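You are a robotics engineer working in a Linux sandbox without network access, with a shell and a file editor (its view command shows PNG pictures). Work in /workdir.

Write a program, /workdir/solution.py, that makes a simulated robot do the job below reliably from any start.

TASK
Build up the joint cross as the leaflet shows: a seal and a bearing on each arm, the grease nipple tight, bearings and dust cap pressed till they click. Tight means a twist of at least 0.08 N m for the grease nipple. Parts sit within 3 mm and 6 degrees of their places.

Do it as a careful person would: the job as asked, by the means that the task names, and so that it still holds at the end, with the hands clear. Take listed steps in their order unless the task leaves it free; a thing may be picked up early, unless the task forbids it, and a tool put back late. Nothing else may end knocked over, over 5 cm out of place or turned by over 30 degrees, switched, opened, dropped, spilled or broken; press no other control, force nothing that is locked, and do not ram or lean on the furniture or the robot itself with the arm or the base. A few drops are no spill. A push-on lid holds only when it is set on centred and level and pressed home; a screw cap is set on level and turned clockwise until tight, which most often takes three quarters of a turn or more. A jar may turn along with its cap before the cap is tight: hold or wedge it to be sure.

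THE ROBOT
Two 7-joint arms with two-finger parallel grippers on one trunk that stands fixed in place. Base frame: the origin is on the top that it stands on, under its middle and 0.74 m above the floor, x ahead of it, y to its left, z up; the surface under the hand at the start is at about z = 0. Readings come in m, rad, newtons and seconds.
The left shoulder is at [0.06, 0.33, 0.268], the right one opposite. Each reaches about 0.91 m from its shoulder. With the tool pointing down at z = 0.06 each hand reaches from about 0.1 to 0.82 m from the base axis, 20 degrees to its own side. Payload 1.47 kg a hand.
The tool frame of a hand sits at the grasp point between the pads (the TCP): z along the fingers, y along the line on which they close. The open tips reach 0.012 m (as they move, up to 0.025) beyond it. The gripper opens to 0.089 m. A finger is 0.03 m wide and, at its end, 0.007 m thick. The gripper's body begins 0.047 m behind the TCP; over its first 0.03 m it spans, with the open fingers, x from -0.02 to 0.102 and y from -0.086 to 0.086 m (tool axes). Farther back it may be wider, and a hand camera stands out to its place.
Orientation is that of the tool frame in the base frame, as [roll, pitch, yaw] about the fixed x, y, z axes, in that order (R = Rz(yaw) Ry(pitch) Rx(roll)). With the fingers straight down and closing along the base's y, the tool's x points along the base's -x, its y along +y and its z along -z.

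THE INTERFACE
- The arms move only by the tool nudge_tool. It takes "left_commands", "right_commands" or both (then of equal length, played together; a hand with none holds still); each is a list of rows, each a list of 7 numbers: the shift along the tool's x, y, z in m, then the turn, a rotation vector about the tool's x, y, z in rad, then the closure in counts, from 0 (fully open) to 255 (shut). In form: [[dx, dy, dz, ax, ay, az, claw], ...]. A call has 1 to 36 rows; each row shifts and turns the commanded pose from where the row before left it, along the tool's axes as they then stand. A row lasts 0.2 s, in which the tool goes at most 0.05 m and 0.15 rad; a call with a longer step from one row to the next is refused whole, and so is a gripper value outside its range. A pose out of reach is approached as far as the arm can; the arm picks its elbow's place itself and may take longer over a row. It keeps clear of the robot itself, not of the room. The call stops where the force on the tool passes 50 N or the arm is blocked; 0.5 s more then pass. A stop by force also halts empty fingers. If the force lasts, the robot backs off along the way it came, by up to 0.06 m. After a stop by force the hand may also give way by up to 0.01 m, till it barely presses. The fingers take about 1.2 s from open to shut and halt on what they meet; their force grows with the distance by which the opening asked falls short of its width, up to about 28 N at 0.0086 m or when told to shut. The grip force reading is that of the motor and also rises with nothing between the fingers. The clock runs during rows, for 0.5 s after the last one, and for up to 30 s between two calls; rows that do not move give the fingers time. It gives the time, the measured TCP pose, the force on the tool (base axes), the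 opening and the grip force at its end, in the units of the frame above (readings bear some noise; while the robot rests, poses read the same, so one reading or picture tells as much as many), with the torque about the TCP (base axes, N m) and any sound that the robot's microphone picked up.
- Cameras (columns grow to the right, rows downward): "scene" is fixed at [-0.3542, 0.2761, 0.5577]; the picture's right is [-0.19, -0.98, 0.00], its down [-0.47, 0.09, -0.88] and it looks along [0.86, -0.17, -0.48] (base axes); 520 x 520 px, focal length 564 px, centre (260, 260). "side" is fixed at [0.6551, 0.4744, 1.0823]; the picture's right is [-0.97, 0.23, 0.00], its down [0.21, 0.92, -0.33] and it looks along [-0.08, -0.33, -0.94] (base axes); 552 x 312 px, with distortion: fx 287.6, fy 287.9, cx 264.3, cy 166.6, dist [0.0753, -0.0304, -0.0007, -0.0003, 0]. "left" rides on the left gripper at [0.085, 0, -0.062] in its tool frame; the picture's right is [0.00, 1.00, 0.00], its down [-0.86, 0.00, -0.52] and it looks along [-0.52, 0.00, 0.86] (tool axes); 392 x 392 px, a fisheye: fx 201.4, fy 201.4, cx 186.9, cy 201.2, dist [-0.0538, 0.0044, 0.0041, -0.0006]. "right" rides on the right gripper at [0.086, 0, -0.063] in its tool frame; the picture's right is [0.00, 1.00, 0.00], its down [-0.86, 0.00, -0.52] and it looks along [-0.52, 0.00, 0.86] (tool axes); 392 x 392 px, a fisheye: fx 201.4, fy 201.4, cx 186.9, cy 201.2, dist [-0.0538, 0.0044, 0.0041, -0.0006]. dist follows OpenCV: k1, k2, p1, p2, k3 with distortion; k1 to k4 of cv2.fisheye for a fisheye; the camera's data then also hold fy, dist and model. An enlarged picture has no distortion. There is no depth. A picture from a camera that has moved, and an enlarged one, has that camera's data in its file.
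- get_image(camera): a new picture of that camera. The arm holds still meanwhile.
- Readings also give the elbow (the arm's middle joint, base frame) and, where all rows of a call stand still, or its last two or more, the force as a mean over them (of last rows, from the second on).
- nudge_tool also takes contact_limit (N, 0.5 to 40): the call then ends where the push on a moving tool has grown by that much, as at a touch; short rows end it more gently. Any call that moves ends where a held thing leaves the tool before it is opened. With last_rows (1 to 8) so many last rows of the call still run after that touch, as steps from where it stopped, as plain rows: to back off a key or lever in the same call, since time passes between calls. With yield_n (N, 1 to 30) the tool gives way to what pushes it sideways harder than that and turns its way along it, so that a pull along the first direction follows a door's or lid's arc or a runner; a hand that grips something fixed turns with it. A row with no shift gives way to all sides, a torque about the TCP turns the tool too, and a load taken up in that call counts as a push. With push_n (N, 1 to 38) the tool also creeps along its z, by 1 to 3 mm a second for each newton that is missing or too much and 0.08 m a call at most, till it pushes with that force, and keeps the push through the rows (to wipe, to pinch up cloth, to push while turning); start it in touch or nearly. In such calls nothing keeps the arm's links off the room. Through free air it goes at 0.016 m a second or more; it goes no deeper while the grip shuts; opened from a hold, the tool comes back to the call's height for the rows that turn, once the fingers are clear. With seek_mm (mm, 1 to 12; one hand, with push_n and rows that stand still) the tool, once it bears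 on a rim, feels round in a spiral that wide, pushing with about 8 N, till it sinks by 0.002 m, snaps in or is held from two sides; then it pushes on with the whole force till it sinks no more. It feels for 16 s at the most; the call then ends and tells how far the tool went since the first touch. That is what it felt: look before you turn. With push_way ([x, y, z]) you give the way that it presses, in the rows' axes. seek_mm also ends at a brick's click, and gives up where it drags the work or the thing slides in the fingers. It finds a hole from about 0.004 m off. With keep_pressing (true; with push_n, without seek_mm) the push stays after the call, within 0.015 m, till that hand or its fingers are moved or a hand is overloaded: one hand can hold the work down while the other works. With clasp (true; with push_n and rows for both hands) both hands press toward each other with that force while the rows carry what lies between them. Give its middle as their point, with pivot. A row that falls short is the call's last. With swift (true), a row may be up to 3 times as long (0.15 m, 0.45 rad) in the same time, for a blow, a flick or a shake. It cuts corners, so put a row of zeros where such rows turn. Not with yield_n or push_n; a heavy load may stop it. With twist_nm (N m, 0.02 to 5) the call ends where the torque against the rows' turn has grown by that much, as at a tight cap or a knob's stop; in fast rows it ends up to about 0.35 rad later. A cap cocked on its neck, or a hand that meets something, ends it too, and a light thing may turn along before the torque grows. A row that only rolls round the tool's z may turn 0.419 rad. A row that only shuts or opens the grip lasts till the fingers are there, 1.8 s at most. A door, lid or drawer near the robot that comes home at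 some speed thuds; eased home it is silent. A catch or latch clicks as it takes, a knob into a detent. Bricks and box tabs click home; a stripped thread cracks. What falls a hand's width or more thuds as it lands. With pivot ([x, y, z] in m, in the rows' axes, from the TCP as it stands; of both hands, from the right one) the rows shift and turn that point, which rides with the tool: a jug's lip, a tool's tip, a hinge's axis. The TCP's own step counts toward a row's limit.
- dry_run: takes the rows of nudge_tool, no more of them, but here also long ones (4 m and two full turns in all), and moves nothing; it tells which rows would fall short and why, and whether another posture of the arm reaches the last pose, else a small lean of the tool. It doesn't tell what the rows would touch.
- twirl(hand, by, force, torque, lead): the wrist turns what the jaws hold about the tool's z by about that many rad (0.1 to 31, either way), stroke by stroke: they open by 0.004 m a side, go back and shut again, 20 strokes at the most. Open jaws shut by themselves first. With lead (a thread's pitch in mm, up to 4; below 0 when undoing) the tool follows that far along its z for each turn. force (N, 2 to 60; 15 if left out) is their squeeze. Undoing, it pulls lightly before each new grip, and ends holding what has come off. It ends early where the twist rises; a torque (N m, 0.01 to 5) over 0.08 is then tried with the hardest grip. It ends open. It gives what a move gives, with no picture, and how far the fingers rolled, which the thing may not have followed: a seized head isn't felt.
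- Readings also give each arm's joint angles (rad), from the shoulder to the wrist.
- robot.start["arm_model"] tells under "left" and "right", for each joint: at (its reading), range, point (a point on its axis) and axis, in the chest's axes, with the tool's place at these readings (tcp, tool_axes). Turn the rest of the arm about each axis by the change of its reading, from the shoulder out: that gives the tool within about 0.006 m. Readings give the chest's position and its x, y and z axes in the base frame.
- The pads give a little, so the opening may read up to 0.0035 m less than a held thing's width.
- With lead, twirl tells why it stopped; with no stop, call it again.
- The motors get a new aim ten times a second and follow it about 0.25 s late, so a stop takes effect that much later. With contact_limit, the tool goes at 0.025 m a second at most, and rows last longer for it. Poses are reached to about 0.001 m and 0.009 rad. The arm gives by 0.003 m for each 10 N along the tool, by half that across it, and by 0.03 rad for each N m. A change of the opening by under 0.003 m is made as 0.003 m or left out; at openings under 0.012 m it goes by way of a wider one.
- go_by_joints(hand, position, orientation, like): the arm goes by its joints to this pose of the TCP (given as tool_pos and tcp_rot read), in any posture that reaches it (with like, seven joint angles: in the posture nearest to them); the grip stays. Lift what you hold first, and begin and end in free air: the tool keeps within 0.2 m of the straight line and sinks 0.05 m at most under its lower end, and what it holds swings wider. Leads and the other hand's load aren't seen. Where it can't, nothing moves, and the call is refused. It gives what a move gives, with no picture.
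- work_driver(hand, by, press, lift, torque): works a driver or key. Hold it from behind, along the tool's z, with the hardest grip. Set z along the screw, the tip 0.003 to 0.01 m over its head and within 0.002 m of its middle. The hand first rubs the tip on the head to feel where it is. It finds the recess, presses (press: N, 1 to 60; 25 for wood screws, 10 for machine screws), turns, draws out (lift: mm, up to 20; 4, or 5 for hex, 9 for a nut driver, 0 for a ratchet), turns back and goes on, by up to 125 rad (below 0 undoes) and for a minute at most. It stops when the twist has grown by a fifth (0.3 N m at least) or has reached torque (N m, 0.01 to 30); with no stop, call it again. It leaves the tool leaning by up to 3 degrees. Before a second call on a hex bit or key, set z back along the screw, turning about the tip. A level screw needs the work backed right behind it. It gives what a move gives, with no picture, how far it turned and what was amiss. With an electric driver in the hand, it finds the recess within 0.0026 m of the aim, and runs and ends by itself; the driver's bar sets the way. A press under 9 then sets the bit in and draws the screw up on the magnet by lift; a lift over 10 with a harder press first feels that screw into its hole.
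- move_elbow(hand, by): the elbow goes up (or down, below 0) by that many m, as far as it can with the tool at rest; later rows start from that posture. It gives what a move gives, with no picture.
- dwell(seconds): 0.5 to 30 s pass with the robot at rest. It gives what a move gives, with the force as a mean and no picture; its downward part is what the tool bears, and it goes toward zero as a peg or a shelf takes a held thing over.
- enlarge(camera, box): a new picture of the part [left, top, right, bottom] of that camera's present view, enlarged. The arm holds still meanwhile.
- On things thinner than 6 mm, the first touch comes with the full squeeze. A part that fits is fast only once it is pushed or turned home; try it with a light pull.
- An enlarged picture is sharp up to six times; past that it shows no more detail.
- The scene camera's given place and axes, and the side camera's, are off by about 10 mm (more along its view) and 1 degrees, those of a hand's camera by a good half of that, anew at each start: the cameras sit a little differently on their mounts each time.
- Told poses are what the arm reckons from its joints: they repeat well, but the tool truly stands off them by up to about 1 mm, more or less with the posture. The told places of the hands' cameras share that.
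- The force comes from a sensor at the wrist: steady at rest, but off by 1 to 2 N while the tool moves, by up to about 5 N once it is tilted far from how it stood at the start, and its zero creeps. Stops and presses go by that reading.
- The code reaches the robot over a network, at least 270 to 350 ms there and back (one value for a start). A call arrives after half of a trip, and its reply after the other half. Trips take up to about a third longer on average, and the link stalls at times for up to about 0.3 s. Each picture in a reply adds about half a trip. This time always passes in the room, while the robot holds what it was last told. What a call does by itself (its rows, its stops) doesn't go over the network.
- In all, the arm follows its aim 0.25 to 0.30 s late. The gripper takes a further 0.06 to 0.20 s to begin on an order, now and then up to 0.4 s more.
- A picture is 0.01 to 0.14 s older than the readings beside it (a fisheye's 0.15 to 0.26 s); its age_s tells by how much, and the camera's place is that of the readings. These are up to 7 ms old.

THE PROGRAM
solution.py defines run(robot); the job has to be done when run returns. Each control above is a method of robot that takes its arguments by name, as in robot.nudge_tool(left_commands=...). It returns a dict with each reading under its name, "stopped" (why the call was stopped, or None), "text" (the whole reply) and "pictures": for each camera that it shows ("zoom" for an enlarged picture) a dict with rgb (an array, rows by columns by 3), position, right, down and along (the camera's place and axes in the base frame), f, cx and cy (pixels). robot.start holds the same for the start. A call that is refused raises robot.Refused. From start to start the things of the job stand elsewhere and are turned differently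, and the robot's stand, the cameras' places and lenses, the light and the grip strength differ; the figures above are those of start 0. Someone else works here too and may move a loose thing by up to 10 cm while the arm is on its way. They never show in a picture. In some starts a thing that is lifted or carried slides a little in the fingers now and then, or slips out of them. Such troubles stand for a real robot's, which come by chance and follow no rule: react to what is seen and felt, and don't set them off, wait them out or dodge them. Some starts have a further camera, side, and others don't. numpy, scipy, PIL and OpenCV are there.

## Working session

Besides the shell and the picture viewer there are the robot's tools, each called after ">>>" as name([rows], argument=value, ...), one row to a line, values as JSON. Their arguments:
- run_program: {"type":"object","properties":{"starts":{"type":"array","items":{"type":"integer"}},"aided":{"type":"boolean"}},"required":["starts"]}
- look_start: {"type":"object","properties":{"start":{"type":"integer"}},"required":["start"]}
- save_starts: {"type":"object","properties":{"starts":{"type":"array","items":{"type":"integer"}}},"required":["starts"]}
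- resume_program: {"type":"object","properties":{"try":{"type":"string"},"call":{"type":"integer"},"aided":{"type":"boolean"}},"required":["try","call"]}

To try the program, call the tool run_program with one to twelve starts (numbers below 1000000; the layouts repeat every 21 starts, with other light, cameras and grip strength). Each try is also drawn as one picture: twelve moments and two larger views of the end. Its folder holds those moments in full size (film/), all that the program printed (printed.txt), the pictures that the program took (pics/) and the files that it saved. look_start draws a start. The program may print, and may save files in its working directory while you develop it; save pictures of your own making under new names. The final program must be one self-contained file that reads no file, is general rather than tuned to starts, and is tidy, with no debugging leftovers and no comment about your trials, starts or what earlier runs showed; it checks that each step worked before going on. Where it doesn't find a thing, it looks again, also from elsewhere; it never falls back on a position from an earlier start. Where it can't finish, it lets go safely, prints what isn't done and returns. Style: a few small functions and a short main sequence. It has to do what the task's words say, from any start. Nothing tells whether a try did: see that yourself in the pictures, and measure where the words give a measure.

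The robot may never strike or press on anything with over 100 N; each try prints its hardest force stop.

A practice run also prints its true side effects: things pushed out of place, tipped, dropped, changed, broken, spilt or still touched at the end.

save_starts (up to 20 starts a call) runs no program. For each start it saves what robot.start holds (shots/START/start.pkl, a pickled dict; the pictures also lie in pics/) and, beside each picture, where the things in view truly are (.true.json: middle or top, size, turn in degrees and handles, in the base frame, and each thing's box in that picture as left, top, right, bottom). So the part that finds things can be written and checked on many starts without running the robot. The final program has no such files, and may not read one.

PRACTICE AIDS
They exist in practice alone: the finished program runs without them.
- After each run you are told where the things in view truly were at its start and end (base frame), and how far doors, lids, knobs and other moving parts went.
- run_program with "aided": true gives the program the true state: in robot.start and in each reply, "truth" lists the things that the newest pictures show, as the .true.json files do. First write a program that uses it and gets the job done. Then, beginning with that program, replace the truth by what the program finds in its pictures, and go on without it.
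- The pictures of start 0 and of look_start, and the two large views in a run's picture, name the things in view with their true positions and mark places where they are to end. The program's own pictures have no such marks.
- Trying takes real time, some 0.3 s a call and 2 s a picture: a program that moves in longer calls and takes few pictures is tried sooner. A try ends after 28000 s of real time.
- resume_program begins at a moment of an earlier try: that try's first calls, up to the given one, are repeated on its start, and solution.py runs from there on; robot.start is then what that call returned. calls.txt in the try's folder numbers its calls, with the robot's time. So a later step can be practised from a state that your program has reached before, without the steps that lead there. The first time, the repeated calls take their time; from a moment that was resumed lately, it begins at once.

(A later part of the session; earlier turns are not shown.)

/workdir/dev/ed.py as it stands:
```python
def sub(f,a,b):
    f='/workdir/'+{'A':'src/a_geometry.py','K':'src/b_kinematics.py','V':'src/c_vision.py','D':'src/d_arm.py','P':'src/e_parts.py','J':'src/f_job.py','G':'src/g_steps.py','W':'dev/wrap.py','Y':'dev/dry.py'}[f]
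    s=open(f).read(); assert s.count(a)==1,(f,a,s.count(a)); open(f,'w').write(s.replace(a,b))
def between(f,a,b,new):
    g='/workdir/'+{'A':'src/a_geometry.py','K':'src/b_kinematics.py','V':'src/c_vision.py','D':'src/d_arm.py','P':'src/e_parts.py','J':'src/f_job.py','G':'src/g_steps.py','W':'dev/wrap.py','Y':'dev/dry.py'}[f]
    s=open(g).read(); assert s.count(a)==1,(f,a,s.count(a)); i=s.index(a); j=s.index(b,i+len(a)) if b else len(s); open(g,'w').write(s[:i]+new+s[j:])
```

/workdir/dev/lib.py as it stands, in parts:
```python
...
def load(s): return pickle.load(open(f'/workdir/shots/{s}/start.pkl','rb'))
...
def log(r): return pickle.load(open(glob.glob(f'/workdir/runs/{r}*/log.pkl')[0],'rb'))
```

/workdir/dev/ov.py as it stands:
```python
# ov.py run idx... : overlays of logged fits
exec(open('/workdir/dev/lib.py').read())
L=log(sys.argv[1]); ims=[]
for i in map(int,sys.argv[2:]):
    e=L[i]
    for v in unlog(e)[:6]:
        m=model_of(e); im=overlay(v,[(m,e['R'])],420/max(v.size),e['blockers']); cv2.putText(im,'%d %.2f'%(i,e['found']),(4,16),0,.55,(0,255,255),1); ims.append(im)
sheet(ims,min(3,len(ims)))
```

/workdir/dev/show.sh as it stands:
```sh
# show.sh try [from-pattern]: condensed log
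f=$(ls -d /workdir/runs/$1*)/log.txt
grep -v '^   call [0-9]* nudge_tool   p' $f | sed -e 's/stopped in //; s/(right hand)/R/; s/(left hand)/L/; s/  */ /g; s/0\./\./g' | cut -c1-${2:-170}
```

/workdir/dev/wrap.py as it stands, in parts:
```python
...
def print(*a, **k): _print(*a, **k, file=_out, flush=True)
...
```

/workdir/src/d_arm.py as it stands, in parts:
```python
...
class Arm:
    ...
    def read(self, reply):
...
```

>>> run_program(starts=[21,23,24,25,26,28,29,30,31,32,35,36], aided=true)

```text
start 21: the program ran to its end; ended at 988 s after 451 calls; force stops 0; side effects: none; picture: runs/018_start21/film.png
truly, at the start (base frame, m): red seal middle [0.627, -0.02, 0.037], turned -162.0 degrees; red seal middle [0.532, -0.051, 0.037], turned -162.0 degrees; red seal middle [0.879, 0.231, 0.037], turned -171.0 degrees; red seal middle [0.78, 0.215, 0.037], turned -171.0 degrees; needle bearing middle [0.65, -0.091, 0.038], turned -162.0 degrees; needle bearing middle [0.555, -0.122, 0.038], turned -162.0 degrees; needle bearing middle [0.891, 0.157, 0.038], turned -171.0 degrees; needle bearing middle [0.792, 0.141, 0.038], turned -171.0 degrees; grease nipple middle [0.139, 0.018, 0.009], turned 79.0 degrees; yellow dust cap middle [0.116, 0.051, 0.034], turned -95.0 degrees; leaflet middle [0.553, -0.318, 0.133], turned 179.0 degrees; nipple holder middle [0.14, 0.049, 0.017], turned 175.0 degrees
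truly, at the end (base frame, m): red seal middle [0.764, 0.082, 0.009], turned 27.0 degrees; red seal middle [0.406, 0.009, 0.078], turned -135.0 degrees; red seal middle [0.334, 0.009, 0.077], turned 135.0 degrees; red seal middle [0.406, 0.081, 0.077], turned -45.0 degrees; needle bearing middle [0.65, -0.091, 0.038], turned -162.0 degrees; needle bearing middle [0.555, -0.122, 0.038], turned -162.0 degrees; needle bearing middle [0.891, 0.157, 0.038], turned -171.0 degrees; needle bearing middle [0.792, 0.141, 0.038], turned -171.0 degrees; grease nipple middle [0.139, 0.018, 0.009], turned 79.0 degrees

start 23: the program ran to its end; ended at 617 s after 316 calls; force stops 0; side effects: none; picture: runs/018_start23/film.png
truly, at the start (base frame, m): red seal middle [0.524, 0.118, 0.037], turned -159.0 degrees; red seal middle [0.431, 0.082, 0.037], turned -159.0 degrees; red seal middle [0.831, 0.034, 0.037], turned 162.0 degrees; red seal middle [0.736, 0.065, 0.037], turned 162.0 degrees; needle bearing middle [0.551, 0.048, 0.038], turned -159.0 degrees; needle bearing middle [0.458, 0.012, 0.038], turned -159.0 degrees; needle bearing middle [0.807, -0.038, 0.038], turned 162.0 degrees; needle bearing middle [0.713, -0.006, 0.038], turned 162.0 degrees; grease nipple middle [0.159, 0.067, 0.009], turned -41.0 degrees; yellow dust cap middle [0.058, 0.129, 0.034], turned -91.0 degrees; bearing cradle middle [0.492, 0.063, 0.008], turned -159.0 degrees; leaflet middle [0.65, -0.318, 0.133], turned -161.0 degrees; nipple holder middle [0.082, 0.128, 0.017], turned 179.0 degrees
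truly, at the end (base frame, m): red seal middle [0.308, 0.083, 0.078], turned -46.0 degrees; red seal middle [0.234, 0.081, 0.078], turned 45.0 degrees; red seal middle [0.243, 0.199, 0.005], turned -40.0 degrees; red seal middle [0.306, 0.009, 0.077], turned -135.0 degrees; needle bearing middle [0.551, 0.048, 0.038], turned -159.0 degrees; needle bearing middle [0.458, 0.012, 0.038], turned -159.0 degrees; needle bearing middle [0.807, -0.038, 0.038], turned 162.0 degrees; needle bearing middle [0.713, -0.006, 0.038], turned 162.0 degrees; grease nipple middle [0.487, -0.14, 0.009], turned -90.0 degrees; yellow dust cap middle [0.058, 0.129, 0.034], turned -91.0 degrees

start 24: the program ran to its end; ended at 948 s after 453 calls; force stops 0; side effects: cross bearing is still touched; picture: runs/018_start24/film.png
truly, at the start (base frame, m): red seal middle [0.318, 0.331, 0.037], turned -129.0 degrees; red seal middle [0.255, 0.253, 0.037], turned -129.0 degrees; red seal middle [0.493, 0.485, 0.037], turned -136.0 degrees; red seal middle [0.422, 0.415, 0.037], turned -136.0 degrees; needle bearing middle [0.376, 0.283, 0.038], turned -129.0 degrees; needle bearing middle [0.313, 0.206, 0.038], turned -129.0 degrees; needle bearing middle [0.546, 0.431, 0.038], turned -136.0 degrees; needle bearing middle [0.474, 0.361, 0.038], turned -136.0 degrees; grease nipple middle [0.055, 0.104, 0.009], turned 133.0 degrees; yellow dust cap middle [0.02, -0.128, 0.034], turned -57.0 degrees; bearing cradle middle [0.485, 0.421, 0.008], turned -136.0 degrees; leaflet middle [0.554, 0.057, 0.133], turned -127.0 degrees; bearing cradle middle [0.318, 0.267, 0.008], turned -129.0 degrees
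truly, at the end (base frame, m): red seal middle [0.21, 0.081, 0.077], turned -90.0 degrees; red seal middle [0.159, 0.03, 0.077], turned 180.0 degrees; red seal middle [0.159, 0.132, 0.077], turned 0.0 degrees; red seal middle [0.108, 0.081, 0.078], turned 90.0 degrees; needle bearing middle [0.229, 0.081, 0.078], turned -90.0 degrees; needle bearing middle [0.159, 0.011, 0.078], turned 180.0 degrees; needle bearing middle [0.018, 0.098, 0.108], turned 89.0 degrees; needle bearing middle [0.159, 0.151, 0.078], turned 0.0 degrees; grease nipple middle [0.396, 0.609, 0.009], turned -44.0 degrees; yellow dust cap middle [0.02, -0.128, 0.034], turned -57.0 degrees; nipple holder middle [0.04, -0.115, 0.017], turned -147.0 degrees; bearing cradle middle [0.317, 0.267, 0.008], turned -129.0 degrees

start 25: the program ran to its end; ended at 781 s after 355 calls; force stops 1, the hardest at 50 N; side effects: none; picture: runs/018_start25/film.png
truly, at the start (base frame, m): red seal middle [0.367, -0.155, 0.037], turned 3.0 degrees; red seal middle [0.467, -0.15, 0.037], turned 3.0 degrees; red seal middle [0.105, -0.168, 0.037], turned 5.0 degrees; red seal middle [0.205, -0.159, 0.037], turned 5.0 degrees; needle bearing middle [0.363, -0.081, 0.038], turned 3.0 degrees; needle bearing middle [0.463, -0.075, 0.038], turned 3.0 degrees; needle bearing middle [0.099, -0.093, 0.038], turned 5.0 degrees; needle bearing middle [0.199, -0.085, 0.038], turned 5.0 degrees; grease nipple middle [0.781, -0.025, 0.009], turned -119.0 degrees; yellow dust cap middle [0.799, -0.192, 0.034], turned 127.0 degrees; leaflet middle [0.585, 0.206, 0.133], turned 12.0 degrees; bearing cradle middle [0.415, -0.113, 0.008], turned 3.0 degrees; bearing cradle middle [0.152,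 -0.124, 0.008], turned 5.0 degrees
truly, at the end (base frame, m): red seal middle [0.594, -0.081, 0.078], turned 136.0 degrees; red seal middle [0.594, -0.009, 0.078], turned 45.0 degrees; red seal middle [0.666, -0.009, 0.078], turned -45.0 degrees; red seal middle [0.666, -0.081, 0.077], turned -135.0 degrees; needle bearing middle [0.58, -0.094, 0.078], turned 135.0 degrees; needle bearing middle [0.58, 0.006, 0.078], turned 45.0 degrees; needle bearing middle [0.68, 0.005, 0.078], turned -45.0 degrees; needle bearing middle [0.68, -0.094, 0.078], turned -135.0 degrees; grease nipple middle [0.781, -0.025, 0.009], turned -119.0 degrees; yellow dust cap middle [0.799, -0.192, 0.034], turned 127.0 degrees

start 26: the program ran to its end; ended at 1797 s after 878 calls; force stops 0; side effects: none; picture: runs/018_start26/film.png
truly, at the start (base frame, m): red seal middle [0.599, 0.169, 0.037], turned 142.0 degrees; red seal middle [0.521, 0.23, 0.037], turned 142.0 degrees; red seal middle [0.916, 0.191, 0.037], turned 151.0 degrees; red seal middle [0.828, 0.239, 0.037], turned 151.0 degrees; needle bearing middle [0.553, 0.11, 0.038], turned 142.0 degrees; needle bearing middle [0.474, 0.171, 0.038], turned 142.0 degrees; needle bearing middle [0.88, 0.125, 0.038], turned 151.0 degrees; needle bearing middle [0.792, 0.174, 0.038], turned 151.0 degrees; grease nipple middle [0.089, 0.039, 0.009], turned -64.0 degrees; yellow dust cap middle [0.19, 0.089, 0.034], turned -104.0 degrees; leaflet middle [0.501, -0.303, 0.133], turned -172.0 degrees; bearing cradle middle [0.535, 0.168, 0.008], turned 142.0 degrees; nipple holder middle [0.213, 0.083, 0.017], turned 166.0 degrees
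truly, at the end (base frame, m): red seal middle [0.535, 0.248, 0.015], turned 142.0 degrees; red seal middle [0.284, 0.129, 0.012], turned 42.0 degrees; red seal middle [0.334, 0.009, 0.077], turned 135.0 degrees; red seal middle [0.334, 0.081, 0.077], turned 45.0 degrees; needle bearing middle [0.553, 0.11, 0.038], turned 142.0 degrees; needle bearing middle [0.474, 0.171, 0.038], turned 142.0 degrees; needle bearing middle [0.88, 0.125, 0.038], turned 151.0 degrees; needle bearing middle [0.792, 0.174, 0.038], turned 151.0 degrees; grease nipple middle [0.089, 0.039, 0.009], turned -64.0 degrees; yellow dust cap middle [0.19, 0.089, 0.034], turned -104.0 degrees

start 28: the program ran to its end; ended at 906 s after 388 calls; force stops 0; side effects: none; picture: runs/018_start28/film.png
truly, at the start (base frame, m): red seal middle [0.356, -0.088, 0.037], turned 6.0 degrees; red seal middle [0.456, -0.077, 0.037], turned 6.0 degrees; red seal middle [0.116, -0.17, 0.037], turned 14.0 degrees; red seal middle [0.213, -0.146, 0.037], turned 14.0 degrees; needle bearing middle [0.348, -0.013, 0.038], turned 6.0 degrees; needle bearing middle [0.448, -0.003, 0.038], turned 6.0 degrees; needle bearing middle [0.098, -0.097, 0.038], turned 14.0 degrees; needle bearing middle [0.196, -0.074, 0.038], turned 14.0 degrees; grease nipple middle [0.748, -0.063, 0.009], turned 159.0 degrees; yellow dust cap middle [0.723, -0.209, 0.034], turned 111.0 degrees; bearing cradle middle [0.402, -0.043, 0.008], turned 6.0 degrees; leaflet middle [0.581, 0.249, 0.133], turned -16.0 degrees; bearing cradle middle [0.155, -0.119, 0.008], turned 14.0 degrees; nipple holder middle [0.7, -0.217, 0.017], turned 21.0 degrees
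truly, at the end (base frame, m): red seal middle [0.594, -0.081, 0.077], turned 135.0 degrees; red seal middle [0.594, -0.009, 0.078], turned 45.0 degrees; red seal middle [0.666, -0.009, 0.078], turned -45.0 degrees; red seal middle [0.666, -0.081, 0.078], turned -135.0 degrees; needle bearing middle [0.58, -0.094, 0.078], turned 135.0 degrees; needle bearing middle [0.58, 0.005, 0.078], turned 45.0 degrees; needle bearing middle [0.68, 0.005, 0.078], turned -45.0 degrees; needle bearing middle [0.68, -0.094, 0.078], turned -135.0 degrees; grease nipple middle [0.63, -0.045, 0.119], turned -177.0 degrees; yellow dust cap middle [0.63, -0.045, 0.131], turned 120.0 degrees

start 29: the program ran to its end; ended at 1004 s after 462 calls; force stops 0; side effects: none; picture: runs/018_start29/film.png
truly, at the start (base frame, m): red seal middle [0.436, 0.003, 0.037], turned 2.0 degrees; red seal middle [0.535, 0.008, 0.037], turned 2.0 degrees; red seal middle [0.155, 0.045, 0.037], turned -29.0 degrees; red seal middle [0.242, -0.003, 0.037], turned -29.0 degrees; needle bearing middle [0.432, 0.078, 0.038], turned 2.0 degrees; needle bearing middle [0.532, 0.082, 0.038], turned 2.0 degrees; needle bearing middle [0.191, 0.111, 0.038], turned -29.0 degrees; needle bearing middle [0.279, 0.062, 0.038], turned -29.0 degrees; grease nipple middle [0.576, -0.124, 0.009], turned -149.0 degrees; yellow dust cap middle [0.806, -0.222, 0.034], turned 54.0 degrees; leaflet middle [0.57, 0.269, 0.133], turned -4.0 degrees; bearing cradle middle [0.484, 0.045, 0.008], turned 2.0 degrees; bearing cradle middle [0.218, 0.056, 0.008], turned -29.0 degrees
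truly, at the end (base frame, m): red seal middle [0.644, -0.081, 0.077], turned 135.0 degrees; red seal middle [0.644, -0.009, 0.077], turned 45.0 degrees; red seal middle [0.716, -0.009, 0.077], turned -45.0 degrees; red seal middle [0.716, -0.081, 0.077], turned -135.0 degrees; needle bearing middle [0.73, 0.006, 0.078], turned -45.0 degrees; needle bearing middle [0.63, 0.005, 0.078], turned 45.0 degrees; needle bearing middle [0.73, -0.095, 0.078], turned -135.0 degrees; needle bearing middle [0.63, -0.095, 0.078], turned 135.0 degrees; grease nipple middle [0.577, -0.291, 0.009], turned 139.0 degrees; yellow dust cap middle [0.806, -0.222, 0.034], turned 54.0 degrees

start 30: the program ran to its end; ended at 1030 s after 429 calls; force stops 0; side effects: none; picture: runs/018_start30/film.png
truly, at the start (base frame, m): red seal middle [0.628, 0.109, 0.037], turned 176.0 degrees; red seal middle [0.528, 0.116, 0.037], turned 176.0 degrees; red seal middle [0.876, 0.129, 0.037], turned -168.0 degrees; red seal middle [0.778, 0.109, 0.037], turned -168.0 degrees; needle bearing middle [0.622, 0.034, 0.038], turned 176.0 degrees; needle bearing middle [0.523, 0.041, 0.038], turned 176.0 degrees; needle bearing middle [0.891, 0.056, 0.038], turned -168.0 degrees; needle bearing middle [0.793, 0.035, 0.038], turned -168.0 degrees; grease nipple middle [0.466, -0.04, 0.009], turned 155.0 degrees; yellow dust cap middle [0.199, 0.157, 0.034], turned -119.0 degrees; nipple holder middle [0.22, 0.145, 0.017], turned 151.0 degrees; bearing cradle middle [0.575, 0.073, 0.008], turned 176.0 degrees; leaflet middle [0.62, -0.3, 0.133], turned 178.0 degrees
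truly, at the end (base frame, m): red seal middle [0.406, 0.081, 0.077], turned -45.0 degrees; red seal middle [0.406, 0.009, 0.078], turned -135.0 degrees; red seal middle [0.334, 0.081, 0.077], turned 45.0 degrees; red seal middle [0.334, 0.009, 0.077], turned 135.0 degrees; needle bearing middle [0.32, 0.095, 0.078], turned 45.0 degrees; needle bearing middle [0.32, -0.005, 0.078], turned 135.0 degrees; needle bearing middle [0.42, 0.094, 0.078], turned -45.0 degrees; needle bearing middle [0.42, -0.005, 0.078], turned -135.0 degrees; grease nipple middle [0.37, 0.045, 0.119], turned 165.0 degrees; yellow dust cap middle [0.37, 0.045, 0.131], turned -105.0 degrees

start 31: the program ran to its end; ended at 658 s after 322 calls; force stops 0; side effects: none; picture: runs/018_start31/film.png
truly, at the start (base frame, m): red seal middle [0.384, -0.082, 0.037], turned -19.0 degrees; red seal middle [0.478, -0.115, 0.037], turned -19.0 degrees; red seal middle [0.157, -0.055, 0.037], turned 26.0 degrees; red seal middle [0.246, -0.011, 0.037], turned 26.0 degrees; needle bearing middle [0.408, -0.011, 0.038], turned -19.0 degrees; needle bearing middle [0.503, -0.044, 0.038], turned -19.0 degrees; needle bearing middle [0.124, 0.013, 0.038], turned 26.0 degrees; needle bearing middle [0.214, 0.057, 0.038], turned 26.0 degrees; grease nipple middle [0.605, 0.056, 0.009], turned 32.0 degrees; yellow dust cap middle [0.886, -0.038, 0.034], turned 108.0 degrees; leaflet middle [0.608, 0.24, 0.133], turned 2.0 degrees; bearing cradle middle [0.444, -0.061, 0.008], turned -19.0 degrees; bearing cradle middle [0.184, 0.003, 0.008], turned 26.0 degrees
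truly, at the end (base frame, m): red seal middle [0.644, -0.009, 0.078], turned 45.0 degrees; red seal middle [0.615, 0.104, 0.005], turned -38.0 degrees; red seal middle [0.716, -0.081, 0.077], turned -135.0 degrees; red seal middle [0.644, -0.081, 0.078], turned 135.0 degrees; needle bearing middle [0.408, -0.011, 0.038], turned -19.0 degrees; needle bearing middle [0.503, -0.044, 0.038], turned -19.0 degrees; needle bearing middle [0.124, 0.013, 0.038], turned 26.0 degrees; needle bearing middle [0.214, 0.057, 0.038], turned 26.0 degrees; grease nipple middle [0.539, -0.292, 0.009], turned 2.0 degrees; yellow dust cap middle [0.886, -0.038, 0.034], turned 108.0 degrees

start 32: the program ran to its end; ended at 926 s after 418 calls; force stops 0; side effects: none; picture: runs/018_start32/film.png
truly, at the start (base frame, m): red seal middle [0.424, -0.035, 0.037], turned -28.0 degrees; red seal middle [0.513, -0.081, 0.037], turned -28.0 degrees; red seal middle [0.171, -0.158, 0.037], turned 11.0 degrees; red seal middle [0.269, -0.139, 0.037], turned 11.0 degrees; needle bearing middle [0.459, 0.032, 0.038], turned -28.0 degrees; needle bearing middle [0.547, -0.015, 0.038], turned -28.0 degrees; needle bearing middle [0.157, -0.084, 0.038], turned 11.0 degrees; needle bearing middle [0.255, -0.065, 0.038], turned 11.0 degrees; grease nipple middle [0.559, -0.162, 0.009], turned 84.0 degrees; yellow dust cap middle [0.891, -0.239, 0.034], turned 104.0 degrees; leaflet middle [0.573, 0.312, 0.133], turned 4.0 degrees; bearing cradle middle [0.487, -0.023, 0.008], turned -28.0 degrees; bearing cradle middle [0.212, -0.109, 0.008], turned 11.0 degrees
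truly, at the end (base frame, m): red seal middle [0.644, -0.131, 0.077], turned 135.0 degrees; red seal middle [0.644, -0.059, 0.078], turned 45.0 degrees; red seal middle [0.716, -0.059, 0.078], turned -45.0 degrees; red seal middle [0.716, -0.131, 0.077], turned -135.0 degrees; needle bearing middle [0.63, -0.045, 0.078], turned 45.0 degrees; needle bearing middle [0.73, -0.045, 0.078], turned -45.0 degrees; needle bearing middle [0.73, -0.144, 0.078], turned -135.0 degrees; needle bearing middle [0.63, -0.144, 0.078], turned 135.0 degrees; grease nipple middle [0.68, -0.095, 0.119], turned 94.0 degrees; yellow dust cap middle [0.891, -0.239, 0.034], turned 104.0 degrees

start 35: the program ran to its end; ended at 997 s after 447 calls; force stops 0; side effects: none; picture: runs/018_start35/film.png
truly, at the start (base frame, m): red seal middle [0.17, -0.06, 0.037], turned -105.0 degrees; red seal middle [0.145, -0.157, 0.037], turned -105.0 degrees; red seal middle [0.156, 0.18, 0.037], turned -111.0 degrees; red seal middle [0.12, 0.087, 0.037], turned -111.0 degrees; needle bearing middle [0.243, -0.079, 0.038], turned -105.0 degrees; needle bearing middle [0.218, -0.176, 0.038], turned -105.0 degrees; needle bearing middle [0.226, 0.153, 0.038], turned -111.0 degrees; needle bearing middle [0.19, 0.06, 0.038], turned -111.0 degrees; grease nipple middle [0.261, -0.604, 0.009], turned 121.0 degrees; yellow dust cap middle [0.283, -0.496, 0.034], turned -23.0 degrees; leaflet middle [0.55, -0.067, 0.133], turned -100.0 degrees; nipple holder middle [0.292, -0.474, 0.017], turned -113.0 degrees
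truly, at the end (base frame, m): red seal middle [0.291, -0.294, 0.077], turned -45.0 degrees; red seal middle [0.291, -0.366, 0.077], turned -135.0 degrees; red seal middle [0.219, -0.366, 0.077], turned 135.0 degrees; red seal middle [0.219, -0.294, 0.077], turned 45.0 degrees; needle bearing middle [0.305, -0.28, 0.078], turned -45.0 degrees; needle bearing middle [0.305, -0.38, 0.078], turned -135.0 degrees; needle bearing middle [0.205, -0.28, 0.078], turned 45.0 degrees; needle bearing middle [0.205, -0.38, 0.078], turned 135.0 degrees; grease nipple middle [0.255, -0.33, 0.119], turned -178.0 degrees; yellow dust cap middle [0.255, -0.33, 0.131], turned 15.0 degrees

start 36: the program ran to its end; ended at 1068 s after 452 calls; force stops 0; side effects: none; picture: runs/018_start36/film.png
truly, at the start (base frame, m): red seal middle [0.628, 0.025, 0.037], turned -150.0 degrees; red seal middle [0.541, -0.025, 0.037], turned -150.0 degrees; red seal middle [0.913, 0.114, 0.037], turned 159.0 degrees; red seal middle [0.82, 0.15, 0.037], turned 159.0 degrees; needle bearing middle [0.665, -0.04, 0.038], turned -150.0 degrees; needle bearing middle [0.578, -0.09, 0.038], turned -150.0 degrees; needle bearing middle [0.887, 0.044, 0.038], turned 159.0 degrees; needle bearing middle [0.793, 0.08, 0.038], turned 159.0 degrees; grease nipple middle [0.129, 0.001, 0.009], turned -96.0 degrees; yellow dust cap middle [0.221, 0.173, 0.034], turned -77.0 degrees; leaflet middle [0.549, -0.316, 0.133], turned -177.0 degrees; nipple holder middle [0.245, 0.178, 0.017], turned -167.0 degrees; bearing cradle middle [0.604, -0.035, 0.008], turned -150.0 degrees
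truly, at the end (base frame, m): red seal middle [0.334, 0.009, 0.078], turned 135.0 degrees; red seal middle [0.406, 0.009, 0.078], turned -135.0 degrees; red seal middle [0.334, 0.081, 0.077], turned 45.0 degrees; red seal middle [0.406, 0.081, 0.077], turned -45.0 degrees; needle bearing middle [0.32, -0.005, 0.078], turned 135.0 degrees; needle bearing middle [0.42, -0.005, 0.078], turned -135.0 degrees; needle bearing middle [0.42, 0.094, 0.078], turned -45.0 degrees; needle bearing middle [0.32, 0.095, 0.078], turned 45.0 degrees; grease nipple middle [0.37, 0.045, 0.119], turned 11.0 degrees; yellow dust cap middle [0.37, 0.045, 0.131], turned -75.0 degrees
```

```bash
cd /workdir; cat > dev/msg.sh <<'E'
# messages of tries
for d in /workdir/runs/$1*; do echo "== $(basename $d): $(grep -v '^   \|^\[' $d/log.txt | uniq -c | sed 's/^ *//; s/^1 //; s/the //g' | tr '\n' ';' | cut -c1-${2:-420})"; done
E
sh dev/msg.sh 018
```

```text
== 018_start21: left arm was stopped on its way;seal does not go on;6 seal could not be taken up;Stopped: seal could not be fitted;Not done: 1 x seal;Not done: 4 x bearing;Not done: 1 x grease nipple;Not done: 1 x dust cap;END calls 451 t 988.0 cpu 238;
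== 018_start23: right arm was stopped on its way;6 seal could not be taken up;Stopped: seal could not be fitted;Not done: 1 x seal;Not done: 4 x bearing;Not done: 1 x grease nipple;Not done: 1 x dust cap;END calls 315 t 616.0 cpu 133;
== 018_start24: right arm finds no way;2 seal does not go on;bearing does not go on;Stopped: left arm finds no way;Not done: 1 x bearing;Not done: 1 x grease nipple;Not done: 1 x dust cap;END calls 453 t 947.5 cpu 79;
== 018_start25: 7 bearing is not home;Stopped: bearing could not be fitted;Not done: 1 x bearing;Not done: 1 x grease nipple;Not done: 1 x dust cap;END calls 355 t 781.0 cpu 25;
== 018_start26: seal did not get to its place;seal does not go on;seal is not in fingers as it should be;no hand can get at seal;seal could not be taken up;fingers missed seal;seal could not be taken up;2 no hand can get at seal;7 seal could not be taken up;seal does not go on;3 seal could not be taken up;Stopped: seal could not be fitted;Not done: 2 x seal;Not done: 4 x bearing;Not done: 1 x grease nipple;Not done: 1 x dust cap;END
== 018_start28: bearing is not home;END calls 387 t 905.4 cpu 35;
== 018_start29: 8 bearing is not home;Stopped: bearing could not be fitted;Not done: 1 x bearing;Not done: 1 x grease nipple;Not done: 1 x dust cap;END calls 462 t 1003.5 cpu 34;
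== 018_start30: seal does not go on;grease nipple is not home;END calls 429 t 1029.4 cpu 40;
== 018_start31: right arm was stopped on its way;6 seal could not be taken up;Stopped: seal could not be fitted;Not done: 1 x seal;Not done: 4 x bearing;Not done: 1 x grease nipple;Not done: 1 x dust cap;END calls 322 t 657.4 cpu 165;
== 018_start32: dust cap could not be taken up;6 no hand can get at dust cap;Stopped: dust cap could not be fitted;Not done: 1 x dust cap;END calls 417 t 926.0 cpu 47;
== 018_start35: 2 seal does not go on;END calls 447 t 997.0 cpu 36;
== 018_start36: 2 seal does not go on;END calls 451 t 1067.9 cpu 40;
```

```bash
cd /workdir; cat > dev/around.sh <<'E'
# around.sh TRY pattern before after [nth]
sh /workdir/dev/show.sh $1 175 | grep -v "spot \(cradle\|holder\)\|track \|put_on cross" > /tmp/l.txt
n=$(grep -n "$2" /tmp/l.txt | sed -n "${5:-1}p" | cut -d: -f1); a=$((n-$3)); [ $a -lt 1 ] && a=1
sed -n "$a,$((n+$4))p" /tmp/l.txt | sed 's/changed by as much as.* p \[/lim [/; s/nudge_tool //; s/truth-fit/tf/'
E
sh dev/around.sh 018_start25 "bearing is not home" 12 8; echo; sh dev/around.sh 018_start29 "bearing is not home" 12 8; echo;  sh dev/around.sh 018_start28 "bearing is not home" 12 6
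```

```text
 call 143 row 6 R: lim [.6714 .0266 .119 ] F [.8, .9, -.7] w .0099
 #24 measure_held seal found .94 at [.6966 .0193 .0789] moved [-.1 -. .1] turn [-. -.004 -.001] tf [-.6 1.7 -3.9]
[151 t328] push_home 
 call 156 row 29 R: lim [.674 .011 .0946] F [1.3, 1.8, .0] w .0455
 #26 short_of_seat seal found .66 at [ .6669 -.0089 .078 ] moved [ . . -1.] turn [-.005 .003 . ] tf [-.9 -.1 -. ]
[160 t350] mount ==== bearing
 #28 sight bearing found .57 at [ .4639 -.0762 .0378] moved [-.6 .2 . ] turn [ . . -.02] tf [-.9 1.2 .2]
[166 t359] take right bearing hold 0 tilt 0
[172 t375] put_on w .0603
 #29 measure_held bearing found .83 at [.5579 .0251 .0785] moved [-.2 -.1 .3] turn [ . -.035 -.002] tf [-.9 .9 -.5]
[184 t403] push_home 
 #31 short_of_seat bearing found .82 at [.5816 .0042 .0781] moved [ .1 -1.7 -.2] turn [ .003 .001 -. ] tf [-1.6 1.8 -.1]
the bearing is not home
[194 t425] recover !!!!
[196 t430] mount ==== bearing
 #33 sight bearing found .54 at [ .364 -.0809 .0378] moved [-.5 .8 . ] turn [ . . -.005] tf [-1. .9 .2]
[201 t437] take right bearing hold 0 tilt 0
[205 t449] put_on w .0603
 #34 measure_held bearing found .78 at [ .559 -.1195 .0787] moved [-.2 -. .1] turn [ . -.035 . ] tf [. 1.5 .3]
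 call 211 row 18 R: lim [ .5766 -.0998 .0924] F [.8, .5, -3.3] w .0603
 call 212 {'heard': 'snap'} p [ .5833 -.0934 .0924] F [-16.4, -12.1, 3.0] w .0603

 #39 measure_held bearing found .83 at [.7512 .0278 .0771] moved [. . 1.4] turn [ . -.036 .001] tf [ .8 -.8 -.1]
 call 246 row 9 L: lim [.7366 .0182 .0924] F [-.2, -.2, -3.6] w .06
 #41 measure_held bearing found .85 at [.7519 .029 .078 ] moved [-.5 -. .5] turn [. . .002] tf [ .1 -1. -. ]
 call 252 row 10 L: lim [.7373 .0189 .093 ] F [-.1, -.6, -4.6] w .06
 #43 measure_held bearing found .82 at [.7517 .0289 .0789] moved [-.3 . .3] turn [ . -. .002] tf [-.7 -1.9 1.1]
 call 258 row 9 L: lim [.7375 .0198 .0935] F [1.1, -.6, -5.2] w .06
 #45 measure_held bearing found .89 at [.752 .0282 .0794] moved [-.2 -. .2] turn [ . . -.001] tf [ . -1.2 .6]
 call 264 row 8 L: lim [.7394 .0208 .0956] F [.7, .5, -3.6] w .06
 #47 measure_held bearing found .84 at [.7509 .0282 .0793] moved [-.1 -. .2] turn [ . -. .001] tf [-.9 -1.2 .7]
 call 268 row 24 L: lim [.7274 .0085 .0927] F [.3, 1.3, -4.3] w .06
[272 t586] push_home 
 #49 short_of_seat bearing found .87 at [.729 .0064 .0779] moved [-.1 .3 -.9] turn [-.009 .002 -. ] tf [ 1. -1.4 .1]
the bearing is not home
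[284 t611] recover !!!!
[286 t616] mount ==== bearing
 #51 sight bearing found .58 at [.2784 .064 .0378] moved [.1 .1 . ] turn [. . .018] tf [ .6 -2. .2]
[292 t624] take left bearing hold 0 tilt 0
[296 t637] put_on w .0604
 #52 measure_held bearing found .81 at [ .6077 -.1159 .0782] moved [-.5 -.2 .3] turn [ . -.032 . ] tf [ 1.3 -1.1 .8]
 call 303 row 21 L: lim [ .6249 -.0941 .0914] F [-.1, -.3, -5.5] w .0604
[307 t665] push_home 

[161 t337] put_on w .0101
 #23 measure_held seal found .89 at [.6962 .0204 .0793] moved [-.7 -.2 -.6] turn [ .004 -.004 -.008] tf [-1.2 .6 -1.3]
[172 t360] push_home 
 call 179 row 29 R: lim [.6743 .0112 .094 ] F [.6, -.3, .1] w .0445
 #25 short_of_seat seal found .66 at [ .6672 -.0092 .0781] moved [ .1 -.1 -.5] turn [-.003 .006 . ] tf [-1.2 .2 -.1]
[183 t384] mount ==== bearing
 #27 sight bearing found .60 at [ .4489 -.0031 .0378] moved [-.6 .6 . ] turn [ . . -.019] tf [-.9 .1 .2]
[189 t393] take right bearing hold 0 tilt 0
[193 t405] put_on w .0605
 #28 measure_held bearing found .83 at [.5584 .0255 .0784] moved [-.3 . -.2] turn [-. -.028 -.002] tf [-.4 .5 -.4]
[204 t430] push_home 
 #30 short_of_seat bearing found .81 at [.5813 .0044 .0781] moved [ .1 -.8 -.5] turn [.002 .002 . ] tf [-1.3 1.6 -.1]
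the bearing is not home
[213 t450] recover !!!!
[215 t455] mount ==== bearing
 #32 sight bearing found .56 at [ .3492 -.0131 .0378] moved [-.8 .7 . ] turn [ . . -.007] tf [-1.2 .1 .2]
[220 t461] take right bearing hold 0 tilt 0
[224 t473] put_on w .0605
 #33 measure_held bearing found .82 at [ .5593 -.1182 .0781] moved [. .1 . ] turn [-. .009 .006] tf [-.3 1.2 -.1]
```

```bash
cd /workdir; sed -n '/^\[172 t375/,/bearing is not home/p' runs/018_start25/log.txt | sed 's/  */ /g; s/0\./\./g' | cut -c1-140; grep -n "50 N\|passed\|F \[[-0-9., ]*[2-9][0-9]\.[0-9]" runs/018_start25/log.txt | sed 's/  */ /g; s/0\./\./g'| cut -c1-200 | head -20; sed -n 170,192p runs/018_start25/calls.txt | cut -c1-150
```

```text
[172 t375] put_on w .0603
 #29 measure_held bearing found .83 at [.5579 .0251 .0785] moved [-.2 -.1 .3] turn [ . -.035 -.002] truth-fit [-.9 .9 -.5]
 #30 put_on cross found .61 at [ .6308 -.0451 -. ] moved [ .1 1. -. ] turn [ . . -.] 
 call 180 nudge_tool p [.5795 .005 .0931] F [-3.9, 3.5, -5.2] w .0603
 call 181 nudge_tool p [.5806 .0043 .0931] F [-14.4, 7.5, -2.7] w .0603
[184 t403] push_home 
 call 187 nudge_tool p [.5514 .0313 .0971] F [.0, .7, .1] w .0
 call 190 nudge_tool p [.5602 .0238 .0981] F [-17.1, 1.3, 4.9] w .0
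 #31 short_of_seat bearing found .82 at [.5816 .0042 .0781] moved [ .1 -1.7 -.2] turn [ .003 .001 -. ] truth-fit [-1.6 1.8 -.1]
the bearing is not home
121: call 247 nudge_tool {'heard': 'snap'} p [ .6997 -.1162 .0976] F [21.7, -7.9, -.3] w .0
133: call 273 nudge_tool row 13 (right hand): passed its limit at 50 N {'heard': 'snap'} p [.6721 .0058 .0918] F [2.4, 2.2, -4.1] w .06
170 369.9 s nudge_tool
171 372.1 s nudge_tool
172 374.8 s nudge_tool
173 376.6 s go_by_joints
174 378.0 s go_by_joints
175 381.9 s nudge_tool
176 382.2 s enlarge
177 384.1 s nudge_tool
178 385.6 s nudge_tool
179 387.1 s nudge_tool
180 392.8 s nudge_tool
181 395.7 s nudge_tool
182 397.4 s nudge_tool
183 399.8 s nudge_tool
184 402.9 s nudge_tool
185 405.1 s nudge_tool
186 406.5 s go_by_joints
187 409.8 s nudge_tool
188 411.3 s nudge_tool
189 412.8 s nudge_tool
190 419.3 s nudge_tool
191 421.2 s nudge_tool
192 422.5 s nudge_tool
```

```bash
cd /workdir; sh dev/around.sh 018_start35 "seal does not go on" 14 12; echo; sh dev/around.sh 018_start36 "seal does not go on" 14 2;  echo; sh dev/around.sh 018_start30 "seal does not go on" 14 1
```

```text
 call 120 {'head pan, tilt': [-.506, 1.201]} p [ .204 -.3962 .1226] F [-.1, -.2, -.6] w .0099
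 call 121 {'head pan, tilt': [-.506, 1.201]} p [ .2048 -.3967 .122 ] F [.3, -.7, -.3] w .0099
 call 122 row 6 R: lim [ .2068 -.3949 .1221] F [-.3, -.8, .1] w .0099
 call 123 {'head pan, tilt': [-.506, 1.201]} p [ .1973 -.4039 .122 ] F [.1, -.6, -.4] w .0099
 #19 measure_held seal found .89 at [ .1882 -.3954 .0774] moved [-.3 -. . ] turn [ .002 -.001 -.001] tf [-.2 1.4 -1.4]
 call 125 {'head pan, tilt': [-.506, 1.201]} p [ .2036 -.3973 .1213] F [-2.5, -3.0, .8] w .0099
 call 126 {'head pan, tilt': [-.506, 1.201]} p [ .2045 -.3973 .1215] F [-5.7, -2.8, 3.5] w .0099
 call 127 row 4 R: lim [ .2053 -.3972 .1219] F [.1, -.5, 1.7] w .0099
 call 128 {'head pan, tilt': [-.506, 1.201]} p [ .197 -.404 .1204] F [.1, -.5, -.5] w .0099
 #21 measure_held seal found .89 at [ .1878 -.3952 .0758] moved [-.2 -. .1] turn [ .001 -.002 -. ] tf [-.8 1.2 -1.8]
 call 130 {'head pan, tilt': [-.506, 1.201]} p [ .2054 -.398 .1216] F [.0, -.6, .0] w .0099
 call 131 {'head pan, tilt': [-.506, 1.201]} p [ .2064 -.3982 .1224] F [.0, -.6, -.8] w .0099
 call 132 row 7 R: lim [ .2094 -.3962 .1225] F [-.2, -.8, .5] w .0099
 call 133 {'head pan, tilt': [-.506, 1.201]} p [ .1994 -.4052 .1225] F [.5, -.3, -.9] w .0099
the seal does not go on
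[133 t267] recover !!!!
 call 134 dwell {'head pan, tilt': [-.506, 1.201]} p [ .1993 -.4051 .1225] F [.0, -.5, -.5] w .0099
 call 135 {'head pan, tilt': [-.506, 1.201]} p [ .2086 -.4146 .1698] F [.4, -.4, -.7] w .0099
[135 t271] set_down w .0099
 call 136 go_by_joints {'head pan, tilt': [-.506, 1.201]} p [ .2709 -.4084 .2245] F [.0, -.6, -.1] w .0099
 call 137 go_by_joints {'head pan, tilt': [-.506, 1.201]} p [ .3123 -.1982 .2475] F [.2, -.4, -.3] w .0099
 call 138 go_by_joints {'head pan, tilt': [-.506, 1.201]} p [ .1687 -.0603 .1732] F [.0, -.3, -.4] w .0099
 call 139 {'head pan, tilt': [-.506, 1.201]} p [ .1691 -.0612 .1134] F [.2, -.4, -.1] w .0099
 #24 measure_held seal found .89 at [ .1692 -.0616 .067 ] moved [-.4 -. -. ] turn [-.002 .001 .001] tf [-.2 -.4 -2. ]
 call 142 {'head pan, tilt': [-.506, 1.201]} p [ .1693 -.0608 .0984] F [.3, -.7, -.2] w .0099
 call 143 {'head pan, tilt': [-.506, 1.201]} p [ .1698 -.06 .0985] F [.1, -.2, -.4] w .0099
 call 144 row 17 R: lim [ .1698 -.0601 .0849] F [.3, -.7, .4] w .0099

[82 t181] mount ==== seal
 #12 sight seal found .81 at [.8142 .1515 .037 ] moved [-5.8 2.9 . ] turn [ . . -.013] tf [ 5.8 -1.5 . ]
[89 t193] take left seal hold 0 tilt 15
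[93 t205] put_on w .0101
 #13 measure_held seal found 1.00 at [.3024 .1092 .0793] moved [-2. -. -1.2] turn [-. -.003 -.001] tf [-1.4 -2.2 -3.3]
 call 100 row 7 L: lim [.3141 .1028 .1237] F [-.4, .7, .2] w .0101
 #15 measure_held seal found 1.00 at [.3043 .1103 .0778] moved [-.3 -. .2] turn [-. -.001 . ] tf [-1.3 -1.3 -2.8]
 call 104 row 7 L: lim [.3143 .1031 .1244] F [-1.0, .7, .0] w .0101
 #17 measure_held seal found 1.00 at [.304 .1106 .0792] moved [-.1 . .2] turn [ . -.001 . ] tf [-2. -1.6 -3.2]
 call 110 row 7 L: lim [.3155 .1037 .1244] F [-.3, .7, -.2] w .0101
 #19 measure_held seal found 1.00 at [.3043 .1114 .0788] moved [-.3 -. .2] turn [-. -.001 . ] tf [-1.3 -1.4 -2.8]
 call 116 row 5 L: lim [.3131 .1054 .1233] F [-.1, -.1, 1.0] w .0101
 #21 measure_held seal found 1.00 at [.3038 .1115 .076 ] moved [-. . .2] turn [ . -.001 . ] tf [-.8 -1.5 -2. ]
 call 121 row 7 L: lim [.3146 .103 .1236] F [-.3, .4, .2] w .0101
the seal does not go on
[122 t255] recover !!!!
[124 t259] set_down w .0101

[150 t321] take left seal hold 0 tilt 30
[155 t336] put_on w .0099
 REFUSED 156 go_by_joints it found no way there; nothing moved [ .46 .4 -.02 1.57 -.18 1. -.43]
 REFUSED 159 go_by_joints it found no way there; nothing moved [ .26 .59 .01 1.5 -1.79 -.55 -2.39]
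 #21 measure_held seal found .97 at [.3041 .1101 .0783] moved [-.1 .1 -.2] turn [ .003 -.007 .001] tf [-.1 -.1 -1.3]
 call 168 row 8 L: lim [.3146 .0999 .1255] F [-.5, .6, -.1] w .0099
 #23 measure_held seal found 1.00 at [.3039 .1102 .0771] moved [ .1 -. -.1] turn [ .001 -.006 -. ] tf [-.9 -.2 -1.1]
 call 172 row 7 L: lim [.314 .1009 .1244] F [-.6, .7, .2] w .0099
 #25 measure_held seal found .88 at [.304 .1105 .0784] moved [-.1 -. -. ] turn [ .001 -.004 -.001] tf [-1. .5 -1.4]
 call 177 row 7 L: lim [.3143 .1006 .1249] F [-.6, .2, -.4] w .0099
 #27 measure_held seal found 1.00 at [.3024 .1101 .078 ] moved [.1 . .1] turn [ .001 -.004 . ] tf [-.4 -.1 -1. ]
 call 183 row 6 L: lim [.3133 .1014 .1235] F [-.3, .4, .2] w .0099
 #29 measure_held seal found 1.00 at [.3046 .1111 .0766] moved [ .1 -. -.1] turn [ .001 -.003 -.001] tf [-.6 -.1 -1.6]
 call 189 row 9 L: lim [.316 .1 .1253] F [.0, -.8, -.1] w .0099
the seal does not go on
[190 t398] recover !!!!
```

```bash
cd /workdir; export OMP_NUM_THREADS=1; cat > dev/st.py <<'E'
exec(open('/workdir/dev/lib.py').read())
import re,os
def entries(pat):
    for d in sorted(glob.glob('/workdir/runs/'+pat+'*')):
        if not os.path.exists(d+'/log.pkl'): continue
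        L=pickle.load(open(d+'/log.pkl','rb')); prev=''; step=''
        for line in open(d+'/log.txt'):
            if line.startswith('['): step=line.split()[2]; n=0
            m=re.match(r'\s+#(\d+) (\w+) .*truth-fit \[(.*)\]',line)
            if m:
                e=L[int(m[1])]; e.update(fn=m[2],truth=e['R'][:3,3]+np.array(m[3].split(),float)/1000,run=os.path.basename(d),i=int(m[1]),step=step,n=n); n+=1
                yield e
if __name__=='__main__':
    E=list(entries('018'))
    for name in ('seal','bearing','grease nipple','dust cap'):
        S=[e for e in E if e['name']==name and e['fn']=='measure_held' and e['n']==0 and e['step']=='put_on']
        a=np.array([(e['truth']-e['T'][:3,3])@e['axes'][:3,:3] for e in S])*1000; b=np.array([(e['truth']-e['R'][:3,3])@e['axes'][:3,:3] for e in S])*1000
        print(name,len(S),'nominal',np.median(a,0).round(1),a.std(0).round(1),'fit',np.median(b,0).round(1),b.std(0).round(1))
        print('   big',[(e['run'][9:],e['i'],x.round(1).tolist(),y.round(1).tolist()) for e,x,y in zip(S,a,b) if norm(x)>3 or norm(y)>3])
        S=[e for e in E if e['name']==name and e['fn']=='sight' and e['found']>.42]
        b=np.array([(e['truth']-e['R'][:3,3]) for e in S])*1000
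        print('   sight',len(S),np.median(np.abs(b),0),[(e['run'][9:],e['i'],round(float(e['found']),2),y.round(1).tolist()) for e,y in zip(S,b) if norm(y)>3][:12])
E
python3 dev/st.py | sed "s/'//g; s/, /,/g"; python3 dev/ov.py 018_start36 12 13 15
```

```text
seal 54 nominal [-0.5  0.   0.5] [2.5 0.7 1.3] fit [-0.2  0.1  0.8] [2.4 0.7 1.1]
   big [(21,10,[-2.6,0.1,5.0],[-3.0,0.1,3.8]),(24,17,[-1.5,-0.4,3.7],[-1.9,-0.7,3.0]),(24,30,[-1.2,0.0,3.9],[-1.8,-0.4,3.4]),(25,18,[-4.2,-1.1,2.4],[-3.7,-0.9,2.5]),(26,173,[15.6,0.4,-1.9],[15.3,0.5,-2.1]),(29,25,[-1.8,0.3,4.2],[-1.9,0.2,3.6]),(32,20,[-2.6,0.3,1.9],[-1.3,0.4,2.5]),(36,13,[-4.6,0.5,2.1],[-2.6,0.6,3.3])]
   sight 170 [0.5 0.9 0. ] [(25,17,0.81,[-3.9,-1.0,0.0]),(26,34,0.44,[3.3,-1.2,10.0]),(26,36,0.44,[3.5,-1.4,10.0]),(26,50,0.45,[16.8,15.6,-22.0]),(26,65,0.63,[-3.1,8.2,12.0]),(26,67,0.77,[-3.0,6.5,12.0]),(26,69,0.78,[-3.0,6.8,12.0]),(26,73,0.52,[2.8,0.3,10.0]),(26,75,0.52,[2.7,0.3,10.0]),(26,77,0.5,[2.7,0.2,10.0]),(26,79,0.53,[2.7,0.3,10.0]),(26,104,0.49,[2.8,0.4,10.0])]
bearing 32 nominal [ 0.5 -0.1  0.4] [1.5 0.7 1. ] fit [ 0.6 -0.   0.2] [1.  0.7 0.5]
   big [(29,57,[6.9,0.6,4.5],[3.0,0.7,0.5])]
   sight 34 [0.7 0.6 0.2] []
grease nipple 5 nominal [1.1 0.3 0.6] [1.  0.6 0.4] fit [1.4 0.3 0.2] [0.9 0.7 0.3]
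   big [(32,46,[3.5,1.4,1.0],[3.3,1.5,0.2])]
   sight 19 [0.8 1.  0.5] []
dust cap 4 nominal [-0.   0.2 -0.3] [0.4 0.9 0.5] fit [ 0.   0.3 -0.1] [0.2 0.9 0.5]
   big []
   sight 20 [26.45 15.3  26.5 ] [(32,53,0.67,[-27.6,-6.7,26.5]),(32,55,1.0,[-26.1,-16.8,26.5]),(32,57,1.0,[-26.4,-15.4,26.5]),(32,59,1.0,[-26.7,-15.5,26.5]),(32,61,1.0,[-26.8,-15.6,26.5]),(32,63,1.0,[-26.3,-15.3,26.5]),(32,65,1.0,[-26.5,-15.2,26.5]),(32,67,1.0,[-26.6,-15.2,26.5]),(32,69,1.0,[-26.7,-15.5,26.5]),(32,71,1.0,[-26.3,-15.3,26.5]),(32,73,1.0,[-26.6,-15.4,26.5]),(32,75,1.0,[-26.4,-15.3,26.5])]
```

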